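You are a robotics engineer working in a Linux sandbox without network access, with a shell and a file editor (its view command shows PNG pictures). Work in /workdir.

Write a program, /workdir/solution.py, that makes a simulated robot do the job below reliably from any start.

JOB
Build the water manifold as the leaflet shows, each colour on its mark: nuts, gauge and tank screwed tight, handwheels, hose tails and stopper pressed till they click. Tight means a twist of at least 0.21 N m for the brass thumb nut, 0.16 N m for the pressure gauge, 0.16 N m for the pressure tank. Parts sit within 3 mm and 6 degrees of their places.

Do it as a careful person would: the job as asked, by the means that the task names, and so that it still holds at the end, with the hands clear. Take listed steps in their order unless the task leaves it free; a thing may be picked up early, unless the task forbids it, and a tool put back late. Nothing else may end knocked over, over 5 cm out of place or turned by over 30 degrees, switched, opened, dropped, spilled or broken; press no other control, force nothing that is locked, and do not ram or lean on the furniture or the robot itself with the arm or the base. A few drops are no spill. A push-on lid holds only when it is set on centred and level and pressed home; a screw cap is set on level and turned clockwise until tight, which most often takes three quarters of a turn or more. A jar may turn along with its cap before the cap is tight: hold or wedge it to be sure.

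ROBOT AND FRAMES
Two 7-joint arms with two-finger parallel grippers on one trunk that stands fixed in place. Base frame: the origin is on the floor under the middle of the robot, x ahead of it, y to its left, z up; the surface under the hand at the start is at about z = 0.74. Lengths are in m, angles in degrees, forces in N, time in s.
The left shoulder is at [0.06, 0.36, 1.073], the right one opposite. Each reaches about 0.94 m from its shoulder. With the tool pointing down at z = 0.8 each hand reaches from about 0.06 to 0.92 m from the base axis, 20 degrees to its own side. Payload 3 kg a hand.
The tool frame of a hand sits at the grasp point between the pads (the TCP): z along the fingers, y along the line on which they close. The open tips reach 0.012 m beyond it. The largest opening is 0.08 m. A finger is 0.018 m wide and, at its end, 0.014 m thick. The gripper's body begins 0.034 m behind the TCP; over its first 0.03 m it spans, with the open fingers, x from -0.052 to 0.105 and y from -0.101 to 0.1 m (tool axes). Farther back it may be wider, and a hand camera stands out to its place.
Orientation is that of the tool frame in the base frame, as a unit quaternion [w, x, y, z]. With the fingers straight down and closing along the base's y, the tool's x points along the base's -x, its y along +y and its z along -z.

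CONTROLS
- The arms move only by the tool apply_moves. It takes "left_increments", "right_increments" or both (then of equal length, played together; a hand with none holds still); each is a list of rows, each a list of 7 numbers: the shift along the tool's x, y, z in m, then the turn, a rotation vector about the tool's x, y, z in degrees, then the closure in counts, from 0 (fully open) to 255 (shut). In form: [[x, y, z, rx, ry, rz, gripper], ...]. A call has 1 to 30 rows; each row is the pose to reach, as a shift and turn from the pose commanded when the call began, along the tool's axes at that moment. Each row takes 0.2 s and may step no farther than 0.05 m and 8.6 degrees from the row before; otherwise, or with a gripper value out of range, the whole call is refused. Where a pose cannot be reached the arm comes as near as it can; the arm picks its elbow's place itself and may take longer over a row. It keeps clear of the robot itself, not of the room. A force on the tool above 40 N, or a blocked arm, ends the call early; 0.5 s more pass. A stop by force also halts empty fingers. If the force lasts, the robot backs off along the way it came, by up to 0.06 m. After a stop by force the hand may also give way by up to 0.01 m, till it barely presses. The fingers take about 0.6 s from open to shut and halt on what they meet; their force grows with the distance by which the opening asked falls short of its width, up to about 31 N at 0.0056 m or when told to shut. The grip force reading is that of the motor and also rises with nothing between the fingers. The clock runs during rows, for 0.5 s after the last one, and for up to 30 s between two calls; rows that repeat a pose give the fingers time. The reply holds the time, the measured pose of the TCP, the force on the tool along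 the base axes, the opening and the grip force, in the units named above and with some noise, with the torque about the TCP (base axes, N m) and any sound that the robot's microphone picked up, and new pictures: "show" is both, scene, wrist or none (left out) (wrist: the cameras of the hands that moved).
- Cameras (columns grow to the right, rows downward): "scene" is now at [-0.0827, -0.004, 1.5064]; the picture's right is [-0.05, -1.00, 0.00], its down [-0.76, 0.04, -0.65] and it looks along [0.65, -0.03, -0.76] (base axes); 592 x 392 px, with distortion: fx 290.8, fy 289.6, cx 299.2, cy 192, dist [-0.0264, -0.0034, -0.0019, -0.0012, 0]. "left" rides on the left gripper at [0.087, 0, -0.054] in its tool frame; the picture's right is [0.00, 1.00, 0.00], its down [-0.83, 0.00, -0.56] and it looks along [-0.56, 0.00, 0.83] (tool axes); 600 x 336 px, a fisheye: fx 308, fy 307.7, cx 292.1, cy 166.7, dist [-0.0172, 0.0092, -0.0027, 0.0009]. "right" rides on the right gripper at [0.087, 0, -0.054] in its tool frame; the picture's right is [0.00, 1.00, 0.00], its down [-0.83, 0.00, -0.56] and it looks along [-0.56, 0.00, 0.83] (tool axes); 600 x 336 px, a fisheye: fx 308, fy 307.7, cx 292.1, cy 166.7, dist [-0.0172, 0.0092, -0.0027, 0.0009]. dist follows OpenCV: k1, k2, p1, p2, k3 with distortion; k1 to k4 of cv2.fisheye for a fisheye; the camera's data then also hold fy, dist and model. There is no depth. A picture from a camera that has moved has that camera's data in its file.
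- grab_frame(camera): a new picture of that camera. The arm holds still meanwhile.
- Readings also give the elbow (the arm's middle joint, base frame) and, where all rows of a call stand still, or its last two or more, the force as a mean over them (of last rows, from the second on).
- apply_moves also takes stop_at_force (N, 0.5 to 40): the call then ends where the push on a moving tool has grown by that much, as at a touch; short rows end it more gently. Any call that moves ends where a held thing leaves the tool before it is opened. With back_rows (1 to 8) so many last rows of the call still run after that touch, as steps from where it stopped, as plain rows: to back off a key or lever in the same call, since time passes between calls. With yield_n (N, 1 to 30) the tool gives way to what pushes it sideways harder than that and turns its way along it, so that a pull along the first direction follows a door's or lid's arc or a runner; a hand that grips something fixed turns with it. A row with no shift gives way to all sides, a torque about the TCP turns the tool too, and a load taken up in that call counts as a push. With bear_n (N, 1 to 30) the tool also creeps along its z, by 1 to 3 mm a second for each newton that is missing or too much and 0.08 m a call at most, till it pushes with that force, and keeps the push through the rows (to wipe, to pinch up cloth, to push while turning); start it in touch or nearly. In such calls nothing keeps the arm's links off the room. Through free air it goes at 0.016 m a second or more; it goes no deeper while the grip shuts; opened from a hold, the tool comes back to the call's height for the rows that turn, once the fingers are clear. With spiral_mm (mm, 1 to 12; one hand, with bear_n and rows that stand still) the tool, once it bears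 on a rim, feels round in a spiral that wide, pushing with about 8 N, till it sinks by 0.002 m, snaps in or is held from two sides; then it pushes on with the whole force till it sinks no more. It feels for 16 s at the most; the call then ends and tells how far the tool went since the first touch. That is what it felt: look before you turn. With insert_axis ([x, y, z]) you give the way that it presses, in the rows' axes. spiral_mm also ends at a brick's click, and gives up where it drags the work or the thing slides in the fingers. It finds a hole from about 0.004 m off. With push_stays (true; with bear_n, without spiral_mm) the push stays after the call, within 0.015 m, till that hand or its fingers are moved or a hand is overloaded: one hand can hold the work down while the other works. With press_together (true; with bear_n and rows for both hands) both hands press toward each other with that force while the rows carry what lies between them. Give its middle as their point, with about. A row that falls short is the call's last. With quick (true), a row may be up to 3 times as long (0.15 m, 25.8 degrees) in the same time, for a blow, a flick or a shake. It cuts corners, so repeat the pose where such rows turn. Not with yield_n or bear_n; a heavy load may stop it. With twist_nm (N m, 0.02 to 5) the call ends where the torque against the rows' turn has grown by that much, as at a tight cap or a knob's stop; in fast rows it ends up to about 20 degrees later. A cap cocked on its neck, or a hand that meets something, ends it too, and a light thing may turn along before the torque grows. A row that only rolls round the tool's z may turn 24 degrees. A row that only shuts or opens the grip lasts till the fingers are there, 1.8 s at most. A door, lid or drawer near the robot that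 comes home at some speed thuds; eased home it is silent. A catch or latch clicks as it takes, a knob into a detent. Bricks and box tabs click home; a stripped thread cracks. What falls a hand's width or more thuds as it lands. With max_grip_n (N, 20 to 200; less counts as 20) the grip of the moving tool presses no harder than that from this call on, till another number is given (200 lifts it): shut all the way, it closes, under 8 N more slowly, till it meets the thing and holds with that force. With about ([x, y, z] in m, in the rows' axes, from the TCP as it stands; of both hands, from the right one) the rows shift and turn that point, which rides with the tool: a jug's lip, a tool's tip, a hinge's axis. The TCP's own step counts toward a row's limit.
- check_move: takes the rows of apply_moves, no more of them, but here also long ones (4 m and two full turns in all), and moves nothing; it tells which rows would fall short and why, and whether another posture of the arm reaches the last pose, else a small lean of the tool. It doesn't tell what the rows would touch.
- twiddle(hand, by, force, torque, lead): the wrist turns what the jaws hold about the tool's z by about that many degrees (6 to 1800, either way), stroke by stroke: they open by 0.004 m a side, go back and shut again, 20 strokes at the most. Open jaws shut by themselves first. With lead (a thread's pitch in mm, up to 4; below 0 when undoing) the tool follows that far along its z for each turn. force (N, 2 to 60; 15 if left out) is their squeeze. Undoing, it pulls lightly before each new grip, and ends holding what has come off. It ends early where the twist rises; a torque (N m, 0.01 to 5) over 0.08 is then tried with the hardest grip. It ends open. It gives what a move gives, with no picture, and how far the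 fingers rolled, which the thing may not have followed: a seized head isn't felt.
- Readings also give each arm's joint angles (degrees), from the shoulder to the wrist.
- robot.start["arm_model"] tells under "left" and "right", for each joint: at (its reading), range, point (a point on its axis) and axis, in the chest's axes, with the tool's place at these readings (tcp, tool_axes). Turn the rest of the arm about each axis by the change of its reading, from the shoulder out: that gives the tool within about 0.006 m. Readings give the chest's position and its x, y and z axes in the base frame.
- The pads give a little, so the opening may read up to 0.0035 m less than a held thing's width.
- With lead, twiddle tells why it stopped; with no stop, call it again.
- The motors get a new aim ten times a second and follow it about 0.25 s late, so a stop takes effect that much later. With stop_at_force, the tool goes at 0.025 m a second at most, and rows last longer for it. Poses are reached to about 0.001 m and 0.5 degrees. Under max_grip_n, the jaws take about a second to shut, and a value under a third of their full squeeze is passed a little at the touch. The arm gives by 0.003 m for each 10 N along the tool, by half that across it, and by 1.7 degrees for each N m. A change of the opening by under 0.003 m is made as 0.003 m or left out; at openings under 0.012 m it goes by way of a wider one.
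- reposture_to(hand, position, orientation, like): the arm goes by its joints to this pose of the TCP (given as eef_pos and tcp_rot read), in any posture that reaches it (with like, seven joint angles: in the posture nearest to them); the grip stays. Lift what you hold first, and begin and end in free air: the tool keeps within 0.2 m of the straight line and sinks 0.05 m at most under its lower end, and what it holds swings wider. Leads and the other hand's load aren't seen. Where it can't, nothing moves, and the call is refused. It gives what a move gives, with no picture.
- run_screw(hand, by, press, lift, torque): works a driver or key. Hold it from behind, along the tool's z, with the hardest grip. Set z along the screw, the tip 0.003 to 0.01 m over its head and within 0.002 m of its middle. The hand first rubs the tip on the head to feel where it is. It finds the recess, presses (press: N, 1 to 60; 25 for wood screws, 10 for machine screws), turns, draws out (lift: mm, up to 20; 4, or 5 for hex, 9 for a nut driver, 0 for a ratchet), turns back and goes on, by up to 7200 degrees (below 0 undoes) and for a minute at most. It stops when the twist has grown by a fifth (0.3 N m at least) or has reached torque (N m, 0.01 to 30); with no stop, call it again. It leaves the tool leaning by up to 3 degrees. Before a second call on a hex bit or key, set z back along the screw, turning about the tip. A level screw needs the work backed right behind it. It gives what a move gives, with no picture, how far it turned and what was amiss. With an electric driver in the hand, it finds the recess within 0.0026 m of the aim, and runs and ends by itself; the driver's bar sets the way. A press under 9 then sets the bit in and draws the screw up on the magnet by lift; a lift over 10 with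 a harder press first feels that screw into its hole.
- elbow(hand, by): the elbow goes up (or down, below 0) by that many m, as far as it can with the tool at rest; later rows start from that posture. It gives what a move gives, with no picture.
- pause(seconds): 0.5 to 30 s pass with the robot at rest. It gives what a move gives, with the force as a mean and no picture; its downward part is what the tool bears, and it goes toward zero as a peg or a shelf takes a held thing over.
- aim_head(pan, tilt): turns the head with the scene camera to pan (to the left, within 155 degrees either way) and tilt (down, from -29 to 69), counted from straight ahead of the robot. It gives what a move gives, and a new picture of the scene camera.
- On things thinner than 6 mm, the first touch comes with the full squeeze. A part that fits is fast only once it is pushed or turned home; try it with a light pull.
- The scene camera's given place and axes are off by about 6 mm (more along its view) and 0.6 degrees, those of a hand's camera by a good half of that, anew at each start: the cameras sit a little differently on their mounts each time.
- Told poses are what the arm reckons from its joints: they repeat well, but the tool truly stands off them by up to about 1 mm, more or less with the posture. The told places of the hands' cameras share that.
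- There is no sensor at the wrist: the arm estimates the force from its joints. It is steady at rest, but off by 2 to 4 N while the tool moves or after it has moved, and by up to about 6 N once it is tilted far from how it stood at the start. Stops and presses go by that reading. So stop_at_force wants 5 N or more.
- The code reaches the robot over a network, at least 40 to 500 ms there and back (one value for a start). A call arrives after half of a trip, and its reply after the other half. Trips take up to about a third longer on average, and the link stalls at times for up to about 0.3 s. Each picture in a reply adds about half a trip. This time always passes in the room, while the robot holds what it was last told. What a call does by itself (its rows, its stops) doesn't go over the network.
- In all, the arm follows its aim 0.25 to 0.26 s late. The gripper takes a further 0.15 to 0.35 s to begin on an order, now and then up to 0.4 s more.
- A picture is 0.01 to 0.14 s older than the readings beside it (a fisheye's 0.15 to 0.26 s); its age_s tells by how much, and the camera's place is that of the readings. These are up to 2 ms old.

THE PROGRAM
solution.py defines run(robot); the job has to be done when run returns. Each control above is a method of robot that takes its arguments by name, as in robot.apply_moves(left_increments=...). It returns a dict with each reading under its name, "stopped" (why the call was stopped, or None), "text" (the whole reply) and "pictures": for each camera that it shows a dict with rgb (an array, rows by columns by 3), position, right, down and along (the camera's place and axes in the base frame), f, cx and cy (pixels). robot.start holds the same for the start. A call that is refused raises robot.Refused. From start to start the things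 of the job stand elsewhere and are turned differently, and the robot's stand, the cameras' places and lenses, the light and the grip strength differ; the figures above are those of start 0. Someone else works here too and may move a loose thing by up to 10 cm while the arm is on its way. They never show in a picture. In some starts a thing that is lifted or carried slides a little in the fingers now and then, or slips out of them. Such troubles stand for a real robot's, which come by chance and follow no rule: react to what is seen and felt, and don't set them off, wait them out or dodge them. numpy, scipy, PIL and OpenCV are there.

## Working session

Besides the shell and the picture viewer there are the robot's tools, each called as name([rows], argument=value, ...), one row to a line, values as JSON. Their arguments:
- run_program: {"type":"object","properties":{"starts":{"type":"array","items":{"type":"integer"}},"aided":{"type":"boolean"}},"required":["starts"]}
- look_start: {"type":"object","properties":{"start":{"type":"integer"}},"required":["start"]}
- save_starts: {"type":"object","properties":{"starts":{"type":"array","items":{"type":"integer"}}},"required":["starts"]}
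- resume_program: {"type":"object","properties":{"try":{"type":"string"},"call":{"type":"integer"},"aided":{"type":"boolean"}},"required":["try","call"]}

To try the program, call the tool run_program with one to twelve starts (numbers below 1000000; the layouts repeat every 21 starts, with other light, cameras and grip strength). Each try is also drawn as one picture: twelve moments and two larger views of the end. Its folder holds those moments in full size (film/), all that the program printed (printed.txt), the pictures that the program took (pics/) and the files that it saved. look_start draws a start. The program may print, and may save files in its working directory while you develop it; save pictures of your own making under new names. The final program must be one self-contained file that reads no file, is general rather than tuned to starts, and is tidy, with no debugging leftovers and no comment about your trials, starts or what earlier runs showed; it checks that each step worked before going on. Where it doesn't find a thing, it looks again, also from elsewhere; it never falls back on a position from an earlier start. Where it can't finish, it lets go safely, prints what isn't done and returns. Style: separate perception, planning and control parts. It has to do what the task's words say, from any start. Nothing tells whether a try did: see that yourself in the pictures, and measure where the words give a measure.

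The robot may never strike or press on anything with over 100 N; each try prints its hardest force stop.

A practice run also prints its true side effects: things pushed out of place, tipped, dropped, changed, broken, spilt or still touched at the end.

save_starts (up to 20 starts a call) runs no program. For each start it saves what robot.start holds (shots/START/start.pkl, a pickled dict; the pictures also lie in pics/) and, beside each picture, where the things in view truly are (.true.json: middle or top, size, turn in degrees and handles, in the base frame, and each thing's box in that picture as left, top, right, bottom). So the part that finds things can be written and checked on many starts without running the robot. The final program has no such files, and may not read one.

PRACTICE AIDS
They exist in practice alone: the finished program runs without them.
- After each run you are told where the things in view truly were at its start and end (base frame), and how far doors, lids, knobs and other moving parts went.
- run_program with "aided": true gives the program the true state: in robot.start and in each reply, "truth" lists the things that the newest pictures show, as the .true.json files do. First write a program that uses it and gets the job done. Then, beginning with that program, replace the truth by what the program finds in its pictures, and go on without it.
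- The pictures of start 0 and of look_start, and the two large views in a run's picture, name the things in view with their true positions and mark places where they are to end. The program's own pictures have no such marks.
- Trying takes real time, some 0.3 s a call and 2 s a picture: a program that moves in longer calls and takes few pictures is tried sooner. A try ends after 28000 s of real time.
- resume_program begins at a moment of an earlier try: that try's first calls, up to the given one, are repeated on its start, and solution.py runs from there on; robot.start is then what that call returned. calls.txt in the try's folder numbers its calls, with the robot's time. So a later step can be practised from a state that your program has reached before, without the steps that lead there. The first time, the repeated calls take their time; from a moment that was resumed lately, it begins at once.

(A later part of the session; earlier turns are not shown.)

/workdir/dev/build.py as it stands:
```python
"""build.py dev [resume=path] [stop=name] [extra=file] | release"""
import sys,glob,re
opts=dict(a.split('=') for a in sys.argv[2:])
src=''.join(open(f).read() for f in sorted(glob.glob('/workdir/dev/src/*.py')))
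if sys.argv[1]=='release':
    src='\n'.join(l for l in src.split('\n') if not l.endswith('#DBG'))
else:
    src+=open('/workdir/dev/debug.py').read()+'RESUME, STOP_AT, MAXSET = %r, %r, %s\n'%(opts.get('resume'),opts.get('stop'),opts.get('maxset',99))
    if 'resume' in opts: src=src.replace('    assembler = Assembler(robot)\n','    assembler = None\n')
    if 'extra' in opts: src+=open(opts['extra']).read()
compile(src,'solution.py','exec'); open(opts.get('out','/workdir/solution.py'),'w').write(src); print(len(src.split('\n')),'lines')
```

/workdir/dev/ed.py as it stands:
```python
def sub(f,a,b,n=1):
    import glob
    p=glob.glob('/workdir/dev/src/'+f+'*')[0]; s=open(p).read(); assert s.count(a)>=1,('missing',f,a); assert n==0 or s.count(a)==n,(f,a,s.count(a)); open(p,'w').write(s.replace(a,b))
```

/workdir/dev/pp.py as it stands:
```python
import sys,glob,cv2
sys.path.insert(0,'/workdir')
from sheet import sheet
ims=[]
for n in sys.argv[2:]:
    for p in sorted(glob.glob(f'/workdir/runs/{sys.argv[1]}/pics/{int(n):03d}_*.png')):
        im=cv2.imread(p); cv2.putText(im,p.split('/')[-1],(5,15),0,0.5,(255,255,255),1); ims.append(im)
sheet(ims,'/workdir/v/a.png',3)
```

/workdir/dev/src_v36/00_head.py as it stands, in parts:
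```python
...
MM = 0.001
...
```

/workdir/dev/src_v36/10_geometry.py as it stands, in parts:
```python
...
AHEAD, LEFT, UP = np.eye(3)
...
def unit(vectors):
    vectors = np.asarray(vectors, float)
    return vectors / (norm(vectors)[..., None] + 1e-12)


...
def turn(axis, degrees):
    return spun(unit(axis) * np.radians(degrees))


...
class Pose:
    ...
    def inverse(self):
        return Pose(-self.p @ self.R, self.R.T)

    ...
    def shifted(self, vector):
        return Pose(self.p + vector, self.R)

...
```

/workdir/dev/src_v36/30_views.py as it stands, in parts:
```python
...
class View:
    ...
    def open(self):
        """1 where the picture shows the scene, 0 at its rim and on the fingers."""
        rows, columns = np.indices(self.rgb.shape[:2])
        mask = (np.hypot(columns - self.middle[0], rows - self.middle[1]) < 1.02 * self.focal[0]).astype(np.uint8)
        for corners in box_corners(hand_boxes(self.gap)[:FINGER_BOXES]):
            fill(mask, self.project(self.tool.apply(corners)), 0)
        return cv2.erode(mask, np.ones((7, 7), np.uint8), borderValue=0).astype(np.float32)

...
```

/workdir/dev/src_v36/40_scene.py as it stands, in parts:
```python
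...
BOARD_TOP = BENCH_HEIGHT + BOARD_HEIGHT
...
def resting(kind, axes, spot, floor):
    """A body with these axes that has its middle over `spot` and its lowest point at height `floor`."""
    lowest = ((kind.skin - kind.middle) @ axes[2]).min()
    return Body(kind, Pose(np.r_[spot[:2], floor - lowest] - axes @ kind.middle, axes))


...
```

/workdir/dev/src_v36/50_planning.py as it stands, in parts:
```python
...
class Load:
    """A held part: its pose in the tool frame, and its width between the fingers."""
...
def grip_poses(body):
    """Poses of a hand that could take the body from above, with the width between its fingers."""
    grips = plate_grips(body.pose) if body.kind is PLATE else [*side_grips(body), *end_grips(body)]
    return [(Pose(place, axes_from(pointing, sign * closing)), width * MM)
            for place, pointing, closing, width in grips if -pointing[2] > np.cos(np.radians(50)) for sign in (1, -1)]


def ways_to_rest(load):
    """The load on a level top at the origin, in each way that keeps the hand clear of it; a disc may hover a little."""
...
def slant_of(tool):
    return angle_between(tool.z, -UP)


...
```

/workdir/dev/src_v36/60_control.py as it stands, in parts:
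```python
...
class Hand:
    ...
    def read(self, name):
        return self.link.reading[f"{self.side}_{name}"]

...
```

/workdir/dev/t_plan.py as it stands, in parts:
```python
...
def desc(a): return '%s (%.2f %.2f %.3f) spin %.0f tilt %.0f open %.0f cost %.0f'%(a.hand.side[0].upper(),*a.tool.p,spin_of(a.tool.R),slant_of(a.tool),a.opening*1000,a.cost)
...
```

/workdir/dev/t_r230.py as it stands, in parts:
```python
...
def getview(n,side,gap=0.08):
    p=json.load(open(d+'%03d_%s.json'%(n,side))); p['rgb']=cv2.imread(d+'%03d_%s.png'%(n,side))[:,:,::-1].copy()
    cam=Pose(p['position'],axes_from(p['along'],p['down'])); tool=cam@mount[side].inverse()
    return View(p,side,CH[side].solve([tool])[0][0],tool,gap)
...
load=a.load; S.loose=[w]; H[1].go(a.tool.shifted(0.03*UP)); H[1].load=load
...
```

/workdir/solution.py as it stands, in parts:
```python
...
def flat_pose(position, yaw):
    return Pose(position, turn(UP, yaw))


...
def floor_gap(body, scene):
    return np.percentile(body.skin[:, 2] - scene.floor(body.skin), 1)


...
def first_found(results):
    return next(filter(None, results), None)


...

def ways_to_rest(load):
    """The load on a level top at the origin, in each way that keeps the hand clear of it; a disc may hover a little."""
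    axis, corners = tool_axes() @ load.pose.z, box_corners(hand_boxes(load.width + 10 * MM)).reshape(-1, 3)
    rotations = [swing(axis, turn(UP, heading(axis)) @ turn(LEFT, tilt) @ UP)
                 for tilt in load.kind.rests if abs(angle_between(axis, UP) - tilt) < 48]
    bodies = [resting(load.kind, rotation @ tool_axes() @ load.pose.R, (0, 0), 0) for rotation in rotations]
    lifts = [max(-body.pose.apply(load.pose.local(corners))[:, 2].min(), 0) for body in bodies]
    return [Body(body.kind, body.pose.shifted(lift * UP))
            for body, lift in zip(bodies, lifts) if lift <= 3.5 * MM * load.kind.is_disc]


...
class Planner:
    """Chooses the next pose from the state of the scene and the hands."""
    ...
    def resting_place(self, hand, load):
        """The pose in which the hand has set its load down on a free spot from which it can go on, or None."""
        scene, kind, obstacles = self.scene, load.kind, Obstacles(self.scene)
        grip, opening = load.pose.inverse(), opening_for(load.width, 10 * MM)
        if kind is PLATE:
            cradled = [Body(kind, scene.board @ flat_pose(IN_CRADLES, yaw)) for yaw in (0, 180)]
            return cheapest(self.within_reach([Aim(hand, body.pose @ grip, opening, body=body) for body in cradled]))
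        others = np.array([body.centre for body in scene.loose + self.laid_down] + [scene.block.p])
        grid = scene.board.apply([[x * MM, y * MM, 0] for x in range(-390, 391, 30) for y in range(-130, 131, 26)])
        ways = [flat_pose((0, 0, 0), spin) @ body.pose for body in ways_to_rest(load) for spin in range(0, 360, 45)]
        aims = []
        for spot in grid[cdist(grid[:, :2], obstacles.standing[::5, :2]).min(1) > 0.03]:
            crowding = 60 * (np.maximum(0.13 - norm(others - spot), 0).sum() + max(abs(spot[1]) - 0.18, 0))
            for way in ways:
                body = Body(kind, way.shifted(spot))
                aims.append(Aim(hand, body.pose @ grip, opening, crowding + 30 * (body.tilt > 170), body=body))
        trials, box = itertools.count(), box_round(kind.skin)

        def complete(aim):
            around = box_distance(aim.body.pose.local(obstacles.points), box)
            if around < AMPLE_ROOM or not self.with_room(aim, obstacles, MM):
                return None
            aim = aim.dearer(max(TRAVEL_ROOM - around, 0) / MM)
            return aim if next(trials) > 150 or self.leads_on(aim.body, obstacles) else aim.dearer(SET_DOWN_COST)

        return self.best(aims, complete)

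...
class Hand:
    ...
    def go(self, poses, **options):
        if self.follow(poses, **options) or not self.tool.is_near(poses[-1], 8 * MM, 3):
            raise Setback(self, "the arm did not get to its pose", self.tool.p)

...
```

View /workdir/v/a.png

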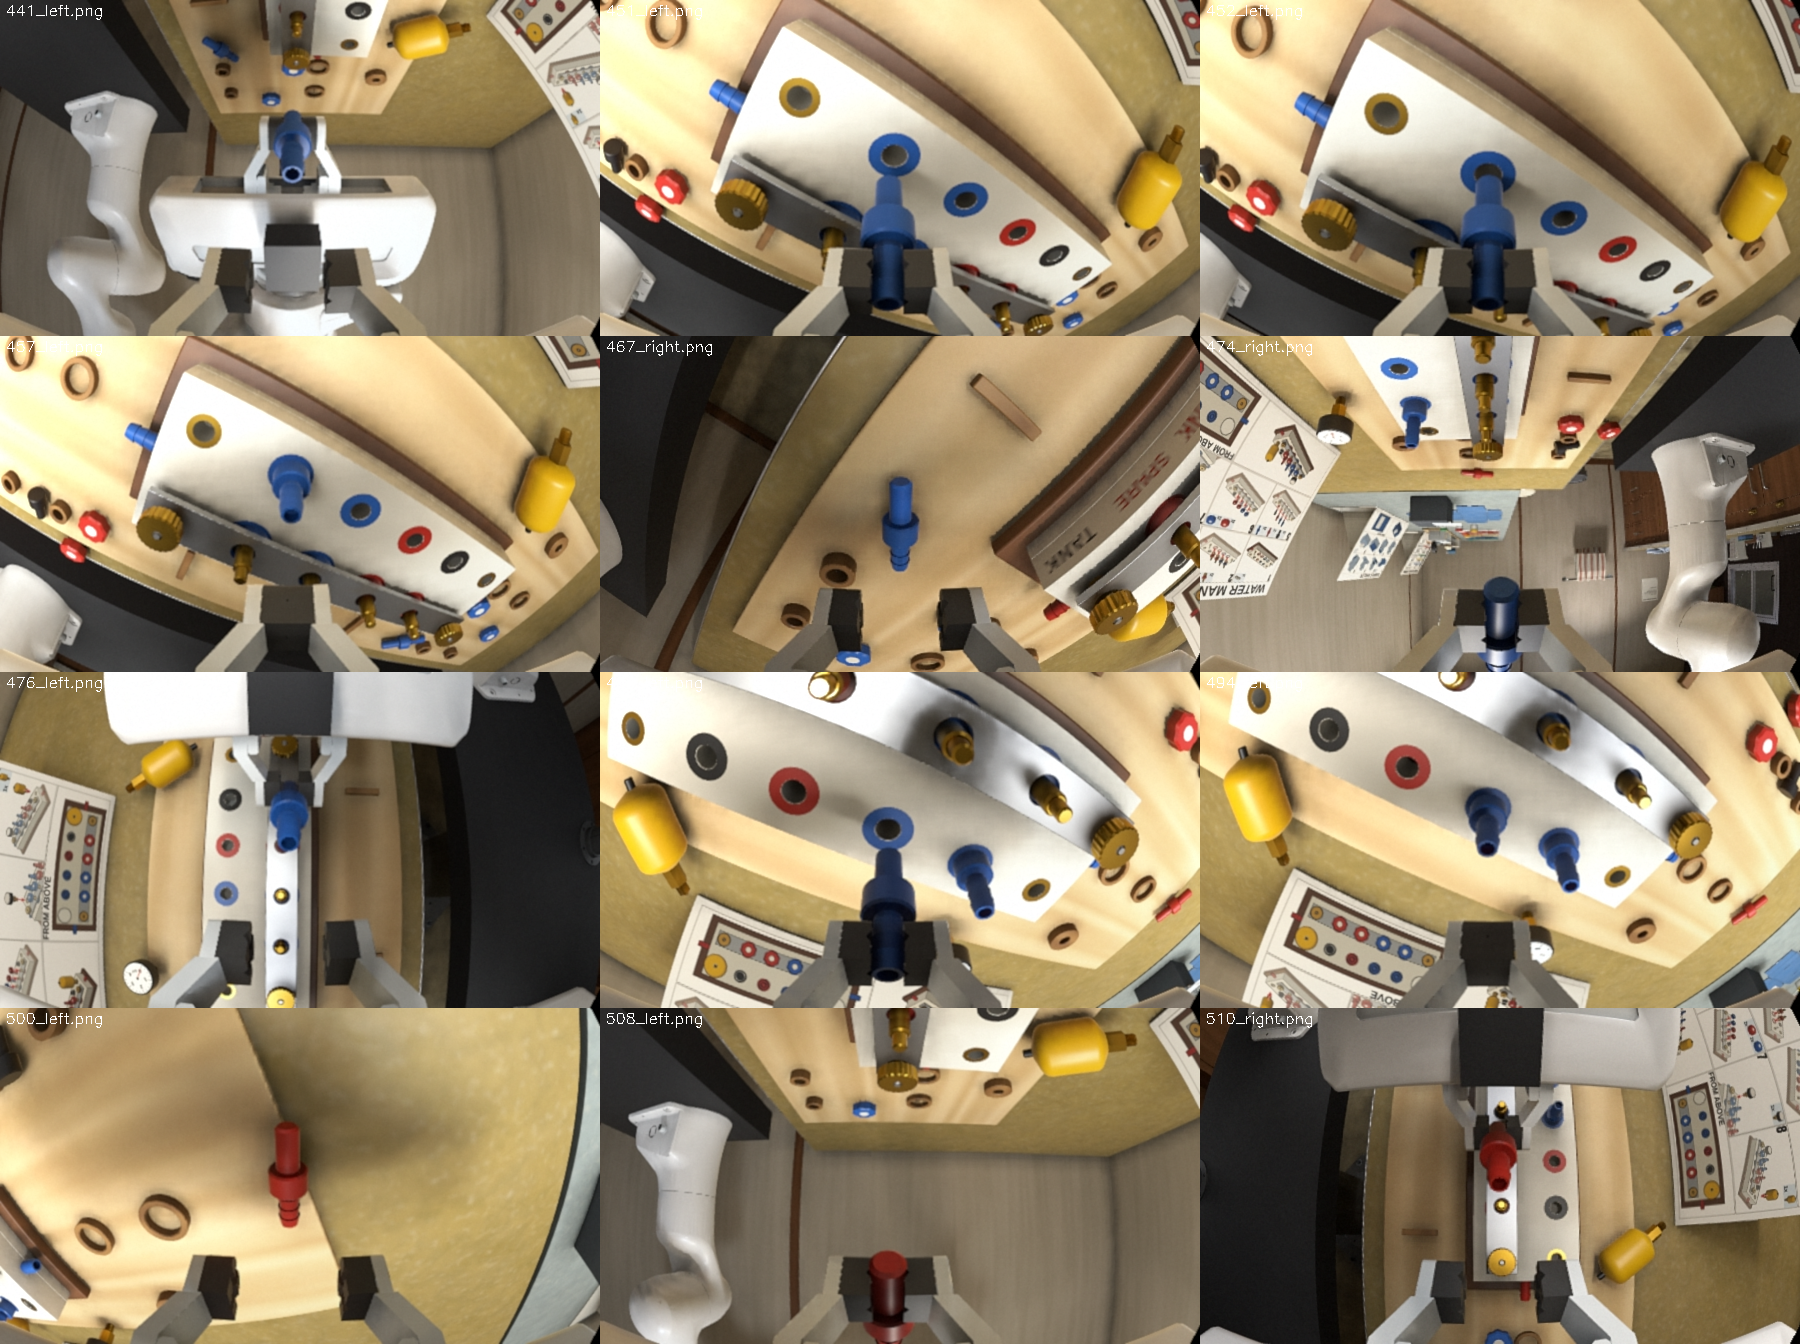

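```bash
cd /workdir && grep -n -A6 "^def swing\|^def unit\|^def angle_between" dev/src/10_geometry.py; cat > dev/t_r230b.py <<'E'
exec(open('/workdir/dev/t_r230.py').read().split("v=getview(328")[0])
import collections
for tilt in (90,89.8,88,86,93,84):
  for dz in (0,2):
    b=resting(kind,turn(UP,53)@turn(LEFT,tilt),(0.36,-0.412),BOARD_TOP+dz*MM); c=collections.Counter()
    for tool,w in grip_poses(b):
        if w>0.05:
            for back in (0,2,4,6,7.5,9):
                t=tool.shifted(back*MM*unit(UP-tool.y[2]*tool.y)); L=Load(kind,t.inverse()@b.pose,w)
                if not ways_to_rest(L): c[(round(slant_of(t)),back)]+=1
    print(tilt,dz,sorted(c))
E
timeout 60 python3 dev/t_r230b.py | cut -c1-250; python3 dev/pp.py 038_start234 538 543 548 550 555 557; sed -n '/^49[0-9] /p;/^48[0-9] /p;/^47[0-9] /p' runs/038_start234/calls.txt | tr '\n' ';'
```

```text
14:def unit(vectors):
15-    vectors = np.asarray(vectors, float)
16-    return vectors / (norm(vectors)[..., None] + 1e-12)
17-
18-
19-def wrap(degrees):
20-    return (degrees + 180) % 360 - 180
--
23:def angle_between(a, b):
24-    return np.degrees(np.arccos(np.clip(np.dot(unit(a), unit(b)), -1, 1)))
25-
26-
27-def heading(vector):
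28-    return np.degrees(np.arctan2(vector[..., 1], vector[..., 0]))
29-
--
39:def swing(a, b):
40-    """The shortest rotation that takes direction a to direction b."""
41-    axis = np.cross(a, b)
42-    if norm(axis) < 1e-9:
43-        axis = np.cross(a, LEFT if abs(a[1]) < 0.9 else AHEAD)
44-    return turn(axis, angle_between(a, b))
45-
90 0 [(0, 0), (15, 0), (15, 2), (30, 0), (30, 2), (45, 0), (45, 2)]
90 2 [(0, 0), (15, 0), (15, 2), (30, 0), (30, 2), (45, 0), (45, 2)]
89.8 0 [(0, 0), (0, 2), (15, 0), (15, 2), (30, 0), (30, 2), (45, 0), (45, 2)]
89.8 2 [(0, 0), (0, 2), (15, 0), (15, 2), (30, 0), (30, 2), (45, 0), (45, 2)]
88 0 [(0, 0), (0, 2), (15, 0), (15, 2), (30, 0), (30, 2), (30, 4), (45, 0), (45, 2), (45, 4)]
88 2 [(0, 0), (0, 2), (15, 0), (15, 2), (30, 0), (30, 2), (30, 4), (45, 0), (45, 2), (45, 4)]
86 0 [(0, 0), (0, 2), (0, 4), (15, 0), (15, 2), (15, 4), (30, 0), (30, 2), (30, 4), (45, 0), (45, 2), (45, 4), (45, 6)]
86 2 [(0, 0), (0, 2), (0, 4), (15, 0), (15, 2), (15, 4), (30, 0), (30, 2), (30, 4), (45, 0), (45, 2), (45, 4), (45, 6)]
93 0 [(0, 0), (0, 2), (0, 4), (15, 0), (15, 2), (15, 4), (30, 0), (30, 2), (30, 4), (45, 0), (45, 2), (45, 4)]
93 2 [(0, 0), (0, 2), (0, 4), (15, 0), (15, 2), (15, 4), (30, 0), (30, 2), (30, 4), (45, 0), (45, 2), (45, 4)]
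84 0 [(0, 0), (0, 2), (0, 4), (0, 6), (15, 0), (15, 2), (15, 4), (15, 6), (30, 0), (30, 2), (30, 4), (30, 6), (30, 7.5), (45, 0), (45, 2), (45, 4), (45, 6), (45, 7.5)]
84 2 [(0, 0), (0, 2), (0, 4), (0, 6), (15, 0), (15, 2), (15, 4), (15, 6), (30, 0), (30, 2), (30, 4), (30, 6), (30, 7.5), (45, 0), (45, 2), (45, 4), (45, 6), (45, 7.5)]
470 1037.2 s apply_moves;471 1038.9 s apply_moves;472 1039.1 s check_move;473 1040.6 s apply_moves;474 1041.8 s apply_moves;475 1045.7 s apply_moves;476 1049.9 s apply_moves;477 1050.8 s apply_moves;478 1052.5 s check_move;479 1056.2 s apply_moves;480 1059.2 s check_move;481 1060.5 s apply_moves;482 1063.1 s apply_moves;483 1064.6 s apply_moves;484 1066.0 s apply_moves;485 1067.3 s check_move;486 1068.9 s apply_moves;487 1070.4 s apply_moves;488 1070.8 s check_move;489 1075.8 s apply_moves;490 1076.0 s check_move;491 1079.0 s apply_moves;492 1079.3 s check_move;493 1080.1 s apply_moves;494 1083.2 s reposture_to;495 1083.3 s check_move;496 1084.6 s apply_moves;497 1090.8 s check_move;498 1093.0 s apply_moves;499 1093.3 s check_move;
```

View /workdir/v/a.png

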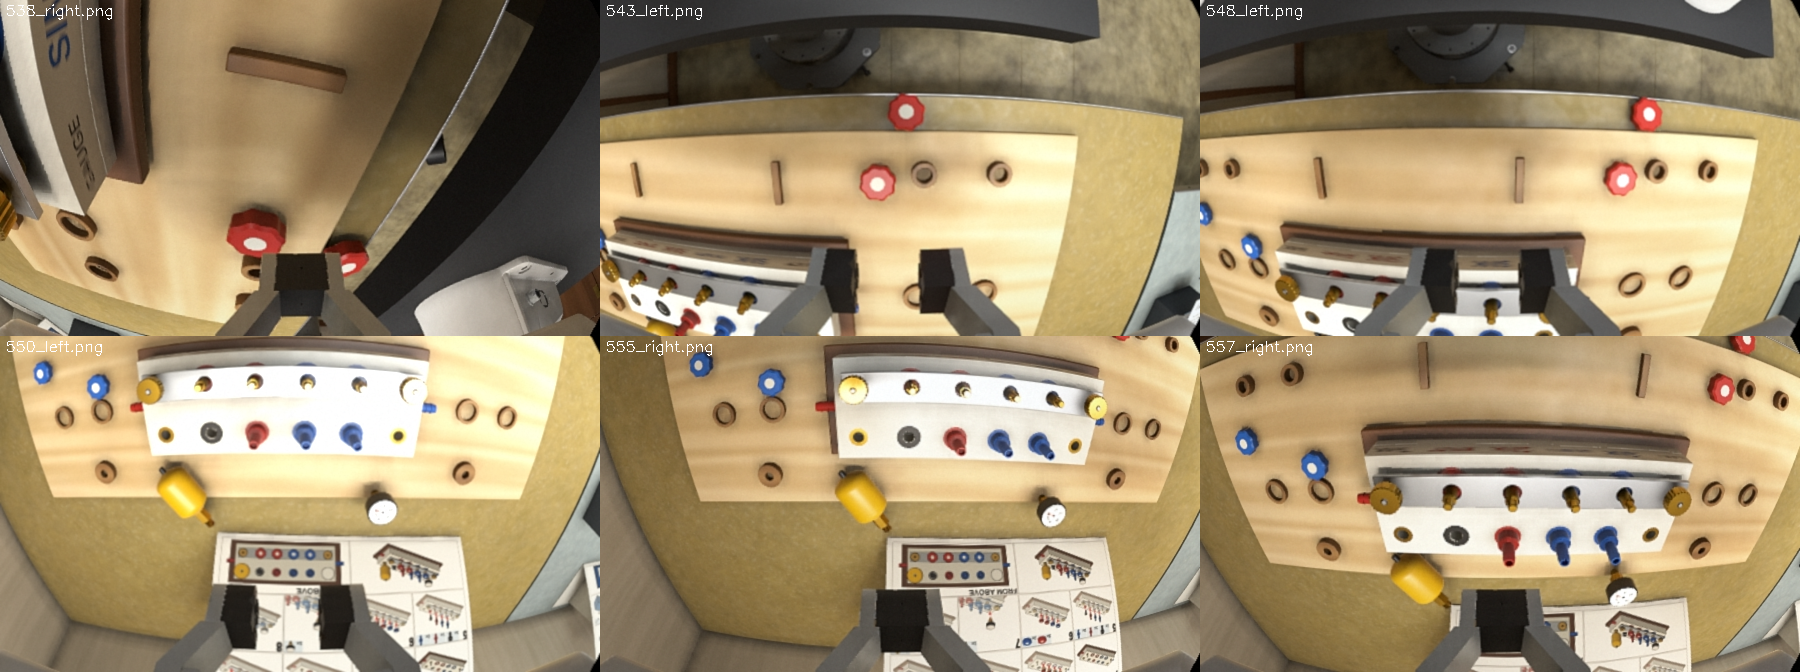

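```bash
cd /workdir && python3 - <<'E'
exec(open('/workdir/dev/ed.py').read())
sub('50','''def ways_to_rest(load):
    """The load on a level top at the origin, in each way that keeps the hand clear of it; a disc may hover a little."""
''','''def ways_to_rest(load, hover=0.0):
    """The load on a level top at the origin, in each way that keeps the hand clear of it; it may hover so high."""
''')
sub('50','''if lift <= 3.5 * MM * load.kind.is_disc]''','''if lift <= max(hover, 3.5 * MM * load.kind.is_disc)]''')
sub('50','''        ways = [flat_pose((0, 0, 0), spin) @ body.pose for body in ways_to_rest(load) for spin in range(0, 360, 45)]
''','''        rests = first_found(ways_to_rest(load, hover * MM) for hover in (0, 3, 6, 12)) or []
        ways = [flat_pose((0, 0, 0), spin) @ body.pose for body in rests for spin in range(0, 360, 45)]
''')
E
cat > dev/t_r230c.py <<'E'
exec(open('/workdir/dev/t_r230.py').read().split("v=getview(328")[0])
P=Planner(S,H)
for tilt,back in ((86,4),(84,6),(88,0),(90,6)):
    b=resting(kind,turn(UP,53)@turn(LEFT,tilt),(0.36,-0.412),BOARD_TOP)
    tool,w=next((t,w) for t,w in grip_poses(b) if w>0.05 and 10<slant_of(t)<20)
    t=tool.shifted(back*MM*unit(UP-tool.y[2]*tool.y)); L=Load(kind,t.inverse()@b.pose,w); H[1].go(t.shifted(0.03*UP))
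    r=P.resting_place(H[1],L); print(tilt,back,len(ways_to_rest(L)),r and (desc(r),'gap %.1f'%(1000*floor_gap(r.body,S))))
E
timeout 40 python3 dev/t_r230c.py; python3 dev/build.py release && cp solution.py dev/release_v37.py && cp -r dev/src dev/src_v37 && awk 'length>120' solution.py | wc -l; diff dev/release_v36.py solution.py
```

```text
86 4 0 ('R (0.62 -0.17 0.764) spin 180 tilt 4 open 73 cost 2', 'gap 1.5')
84 6 0 ('R (0.62 -0.17 0.766) spin 180 tilt 6 open 74 cost 3', 'gap 1.3')
88 0 0 ('R (0.62 -0.17 0.763) spin -0 tilt 2 open 73 cost 2', 'gap 3.6')
90 6 1 ('R (0.62 -0.17 0.765) spin 180 tilt 0 open 72 cost 2', 'gap -0.0')
2541 lines
0
1421,1422c1421,1422
< def ways_to_rest(load):
<     """The load on a level top at the origin, in each way that keeps the hand clear of it; a disc may hover a little."""
---
> def ways_to_rest(load, hover=0.0):
>     """The load on a level top at the origin, in each way that keeps the hand clear of it; it may hover so high."""
1429c1429
<             for body, lift in zip(bodies, lifts) if lift <= 3.5 * MM * load.kind.is_disc]
---
>             for body, lift in zip(bodies, lifts) if lift <= max(hover, 3.5 * MM * load.kind.is_disc)]
1835c1835,1836
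<         ways = [flat_pose((0, 0, 0), spin) @ body.pose for body in ways_to_rest(load) for spin in range(0, 360, 45)]
---
>         rests = first_found(ways_to_rest(load, hover * MM) for hover in (0, 3, 6, 12)) or []
>         ways = [flat_pose((0, 0, 0), spin) @ body.pose for body in rests for spin in range(0, 360, 45)]
```

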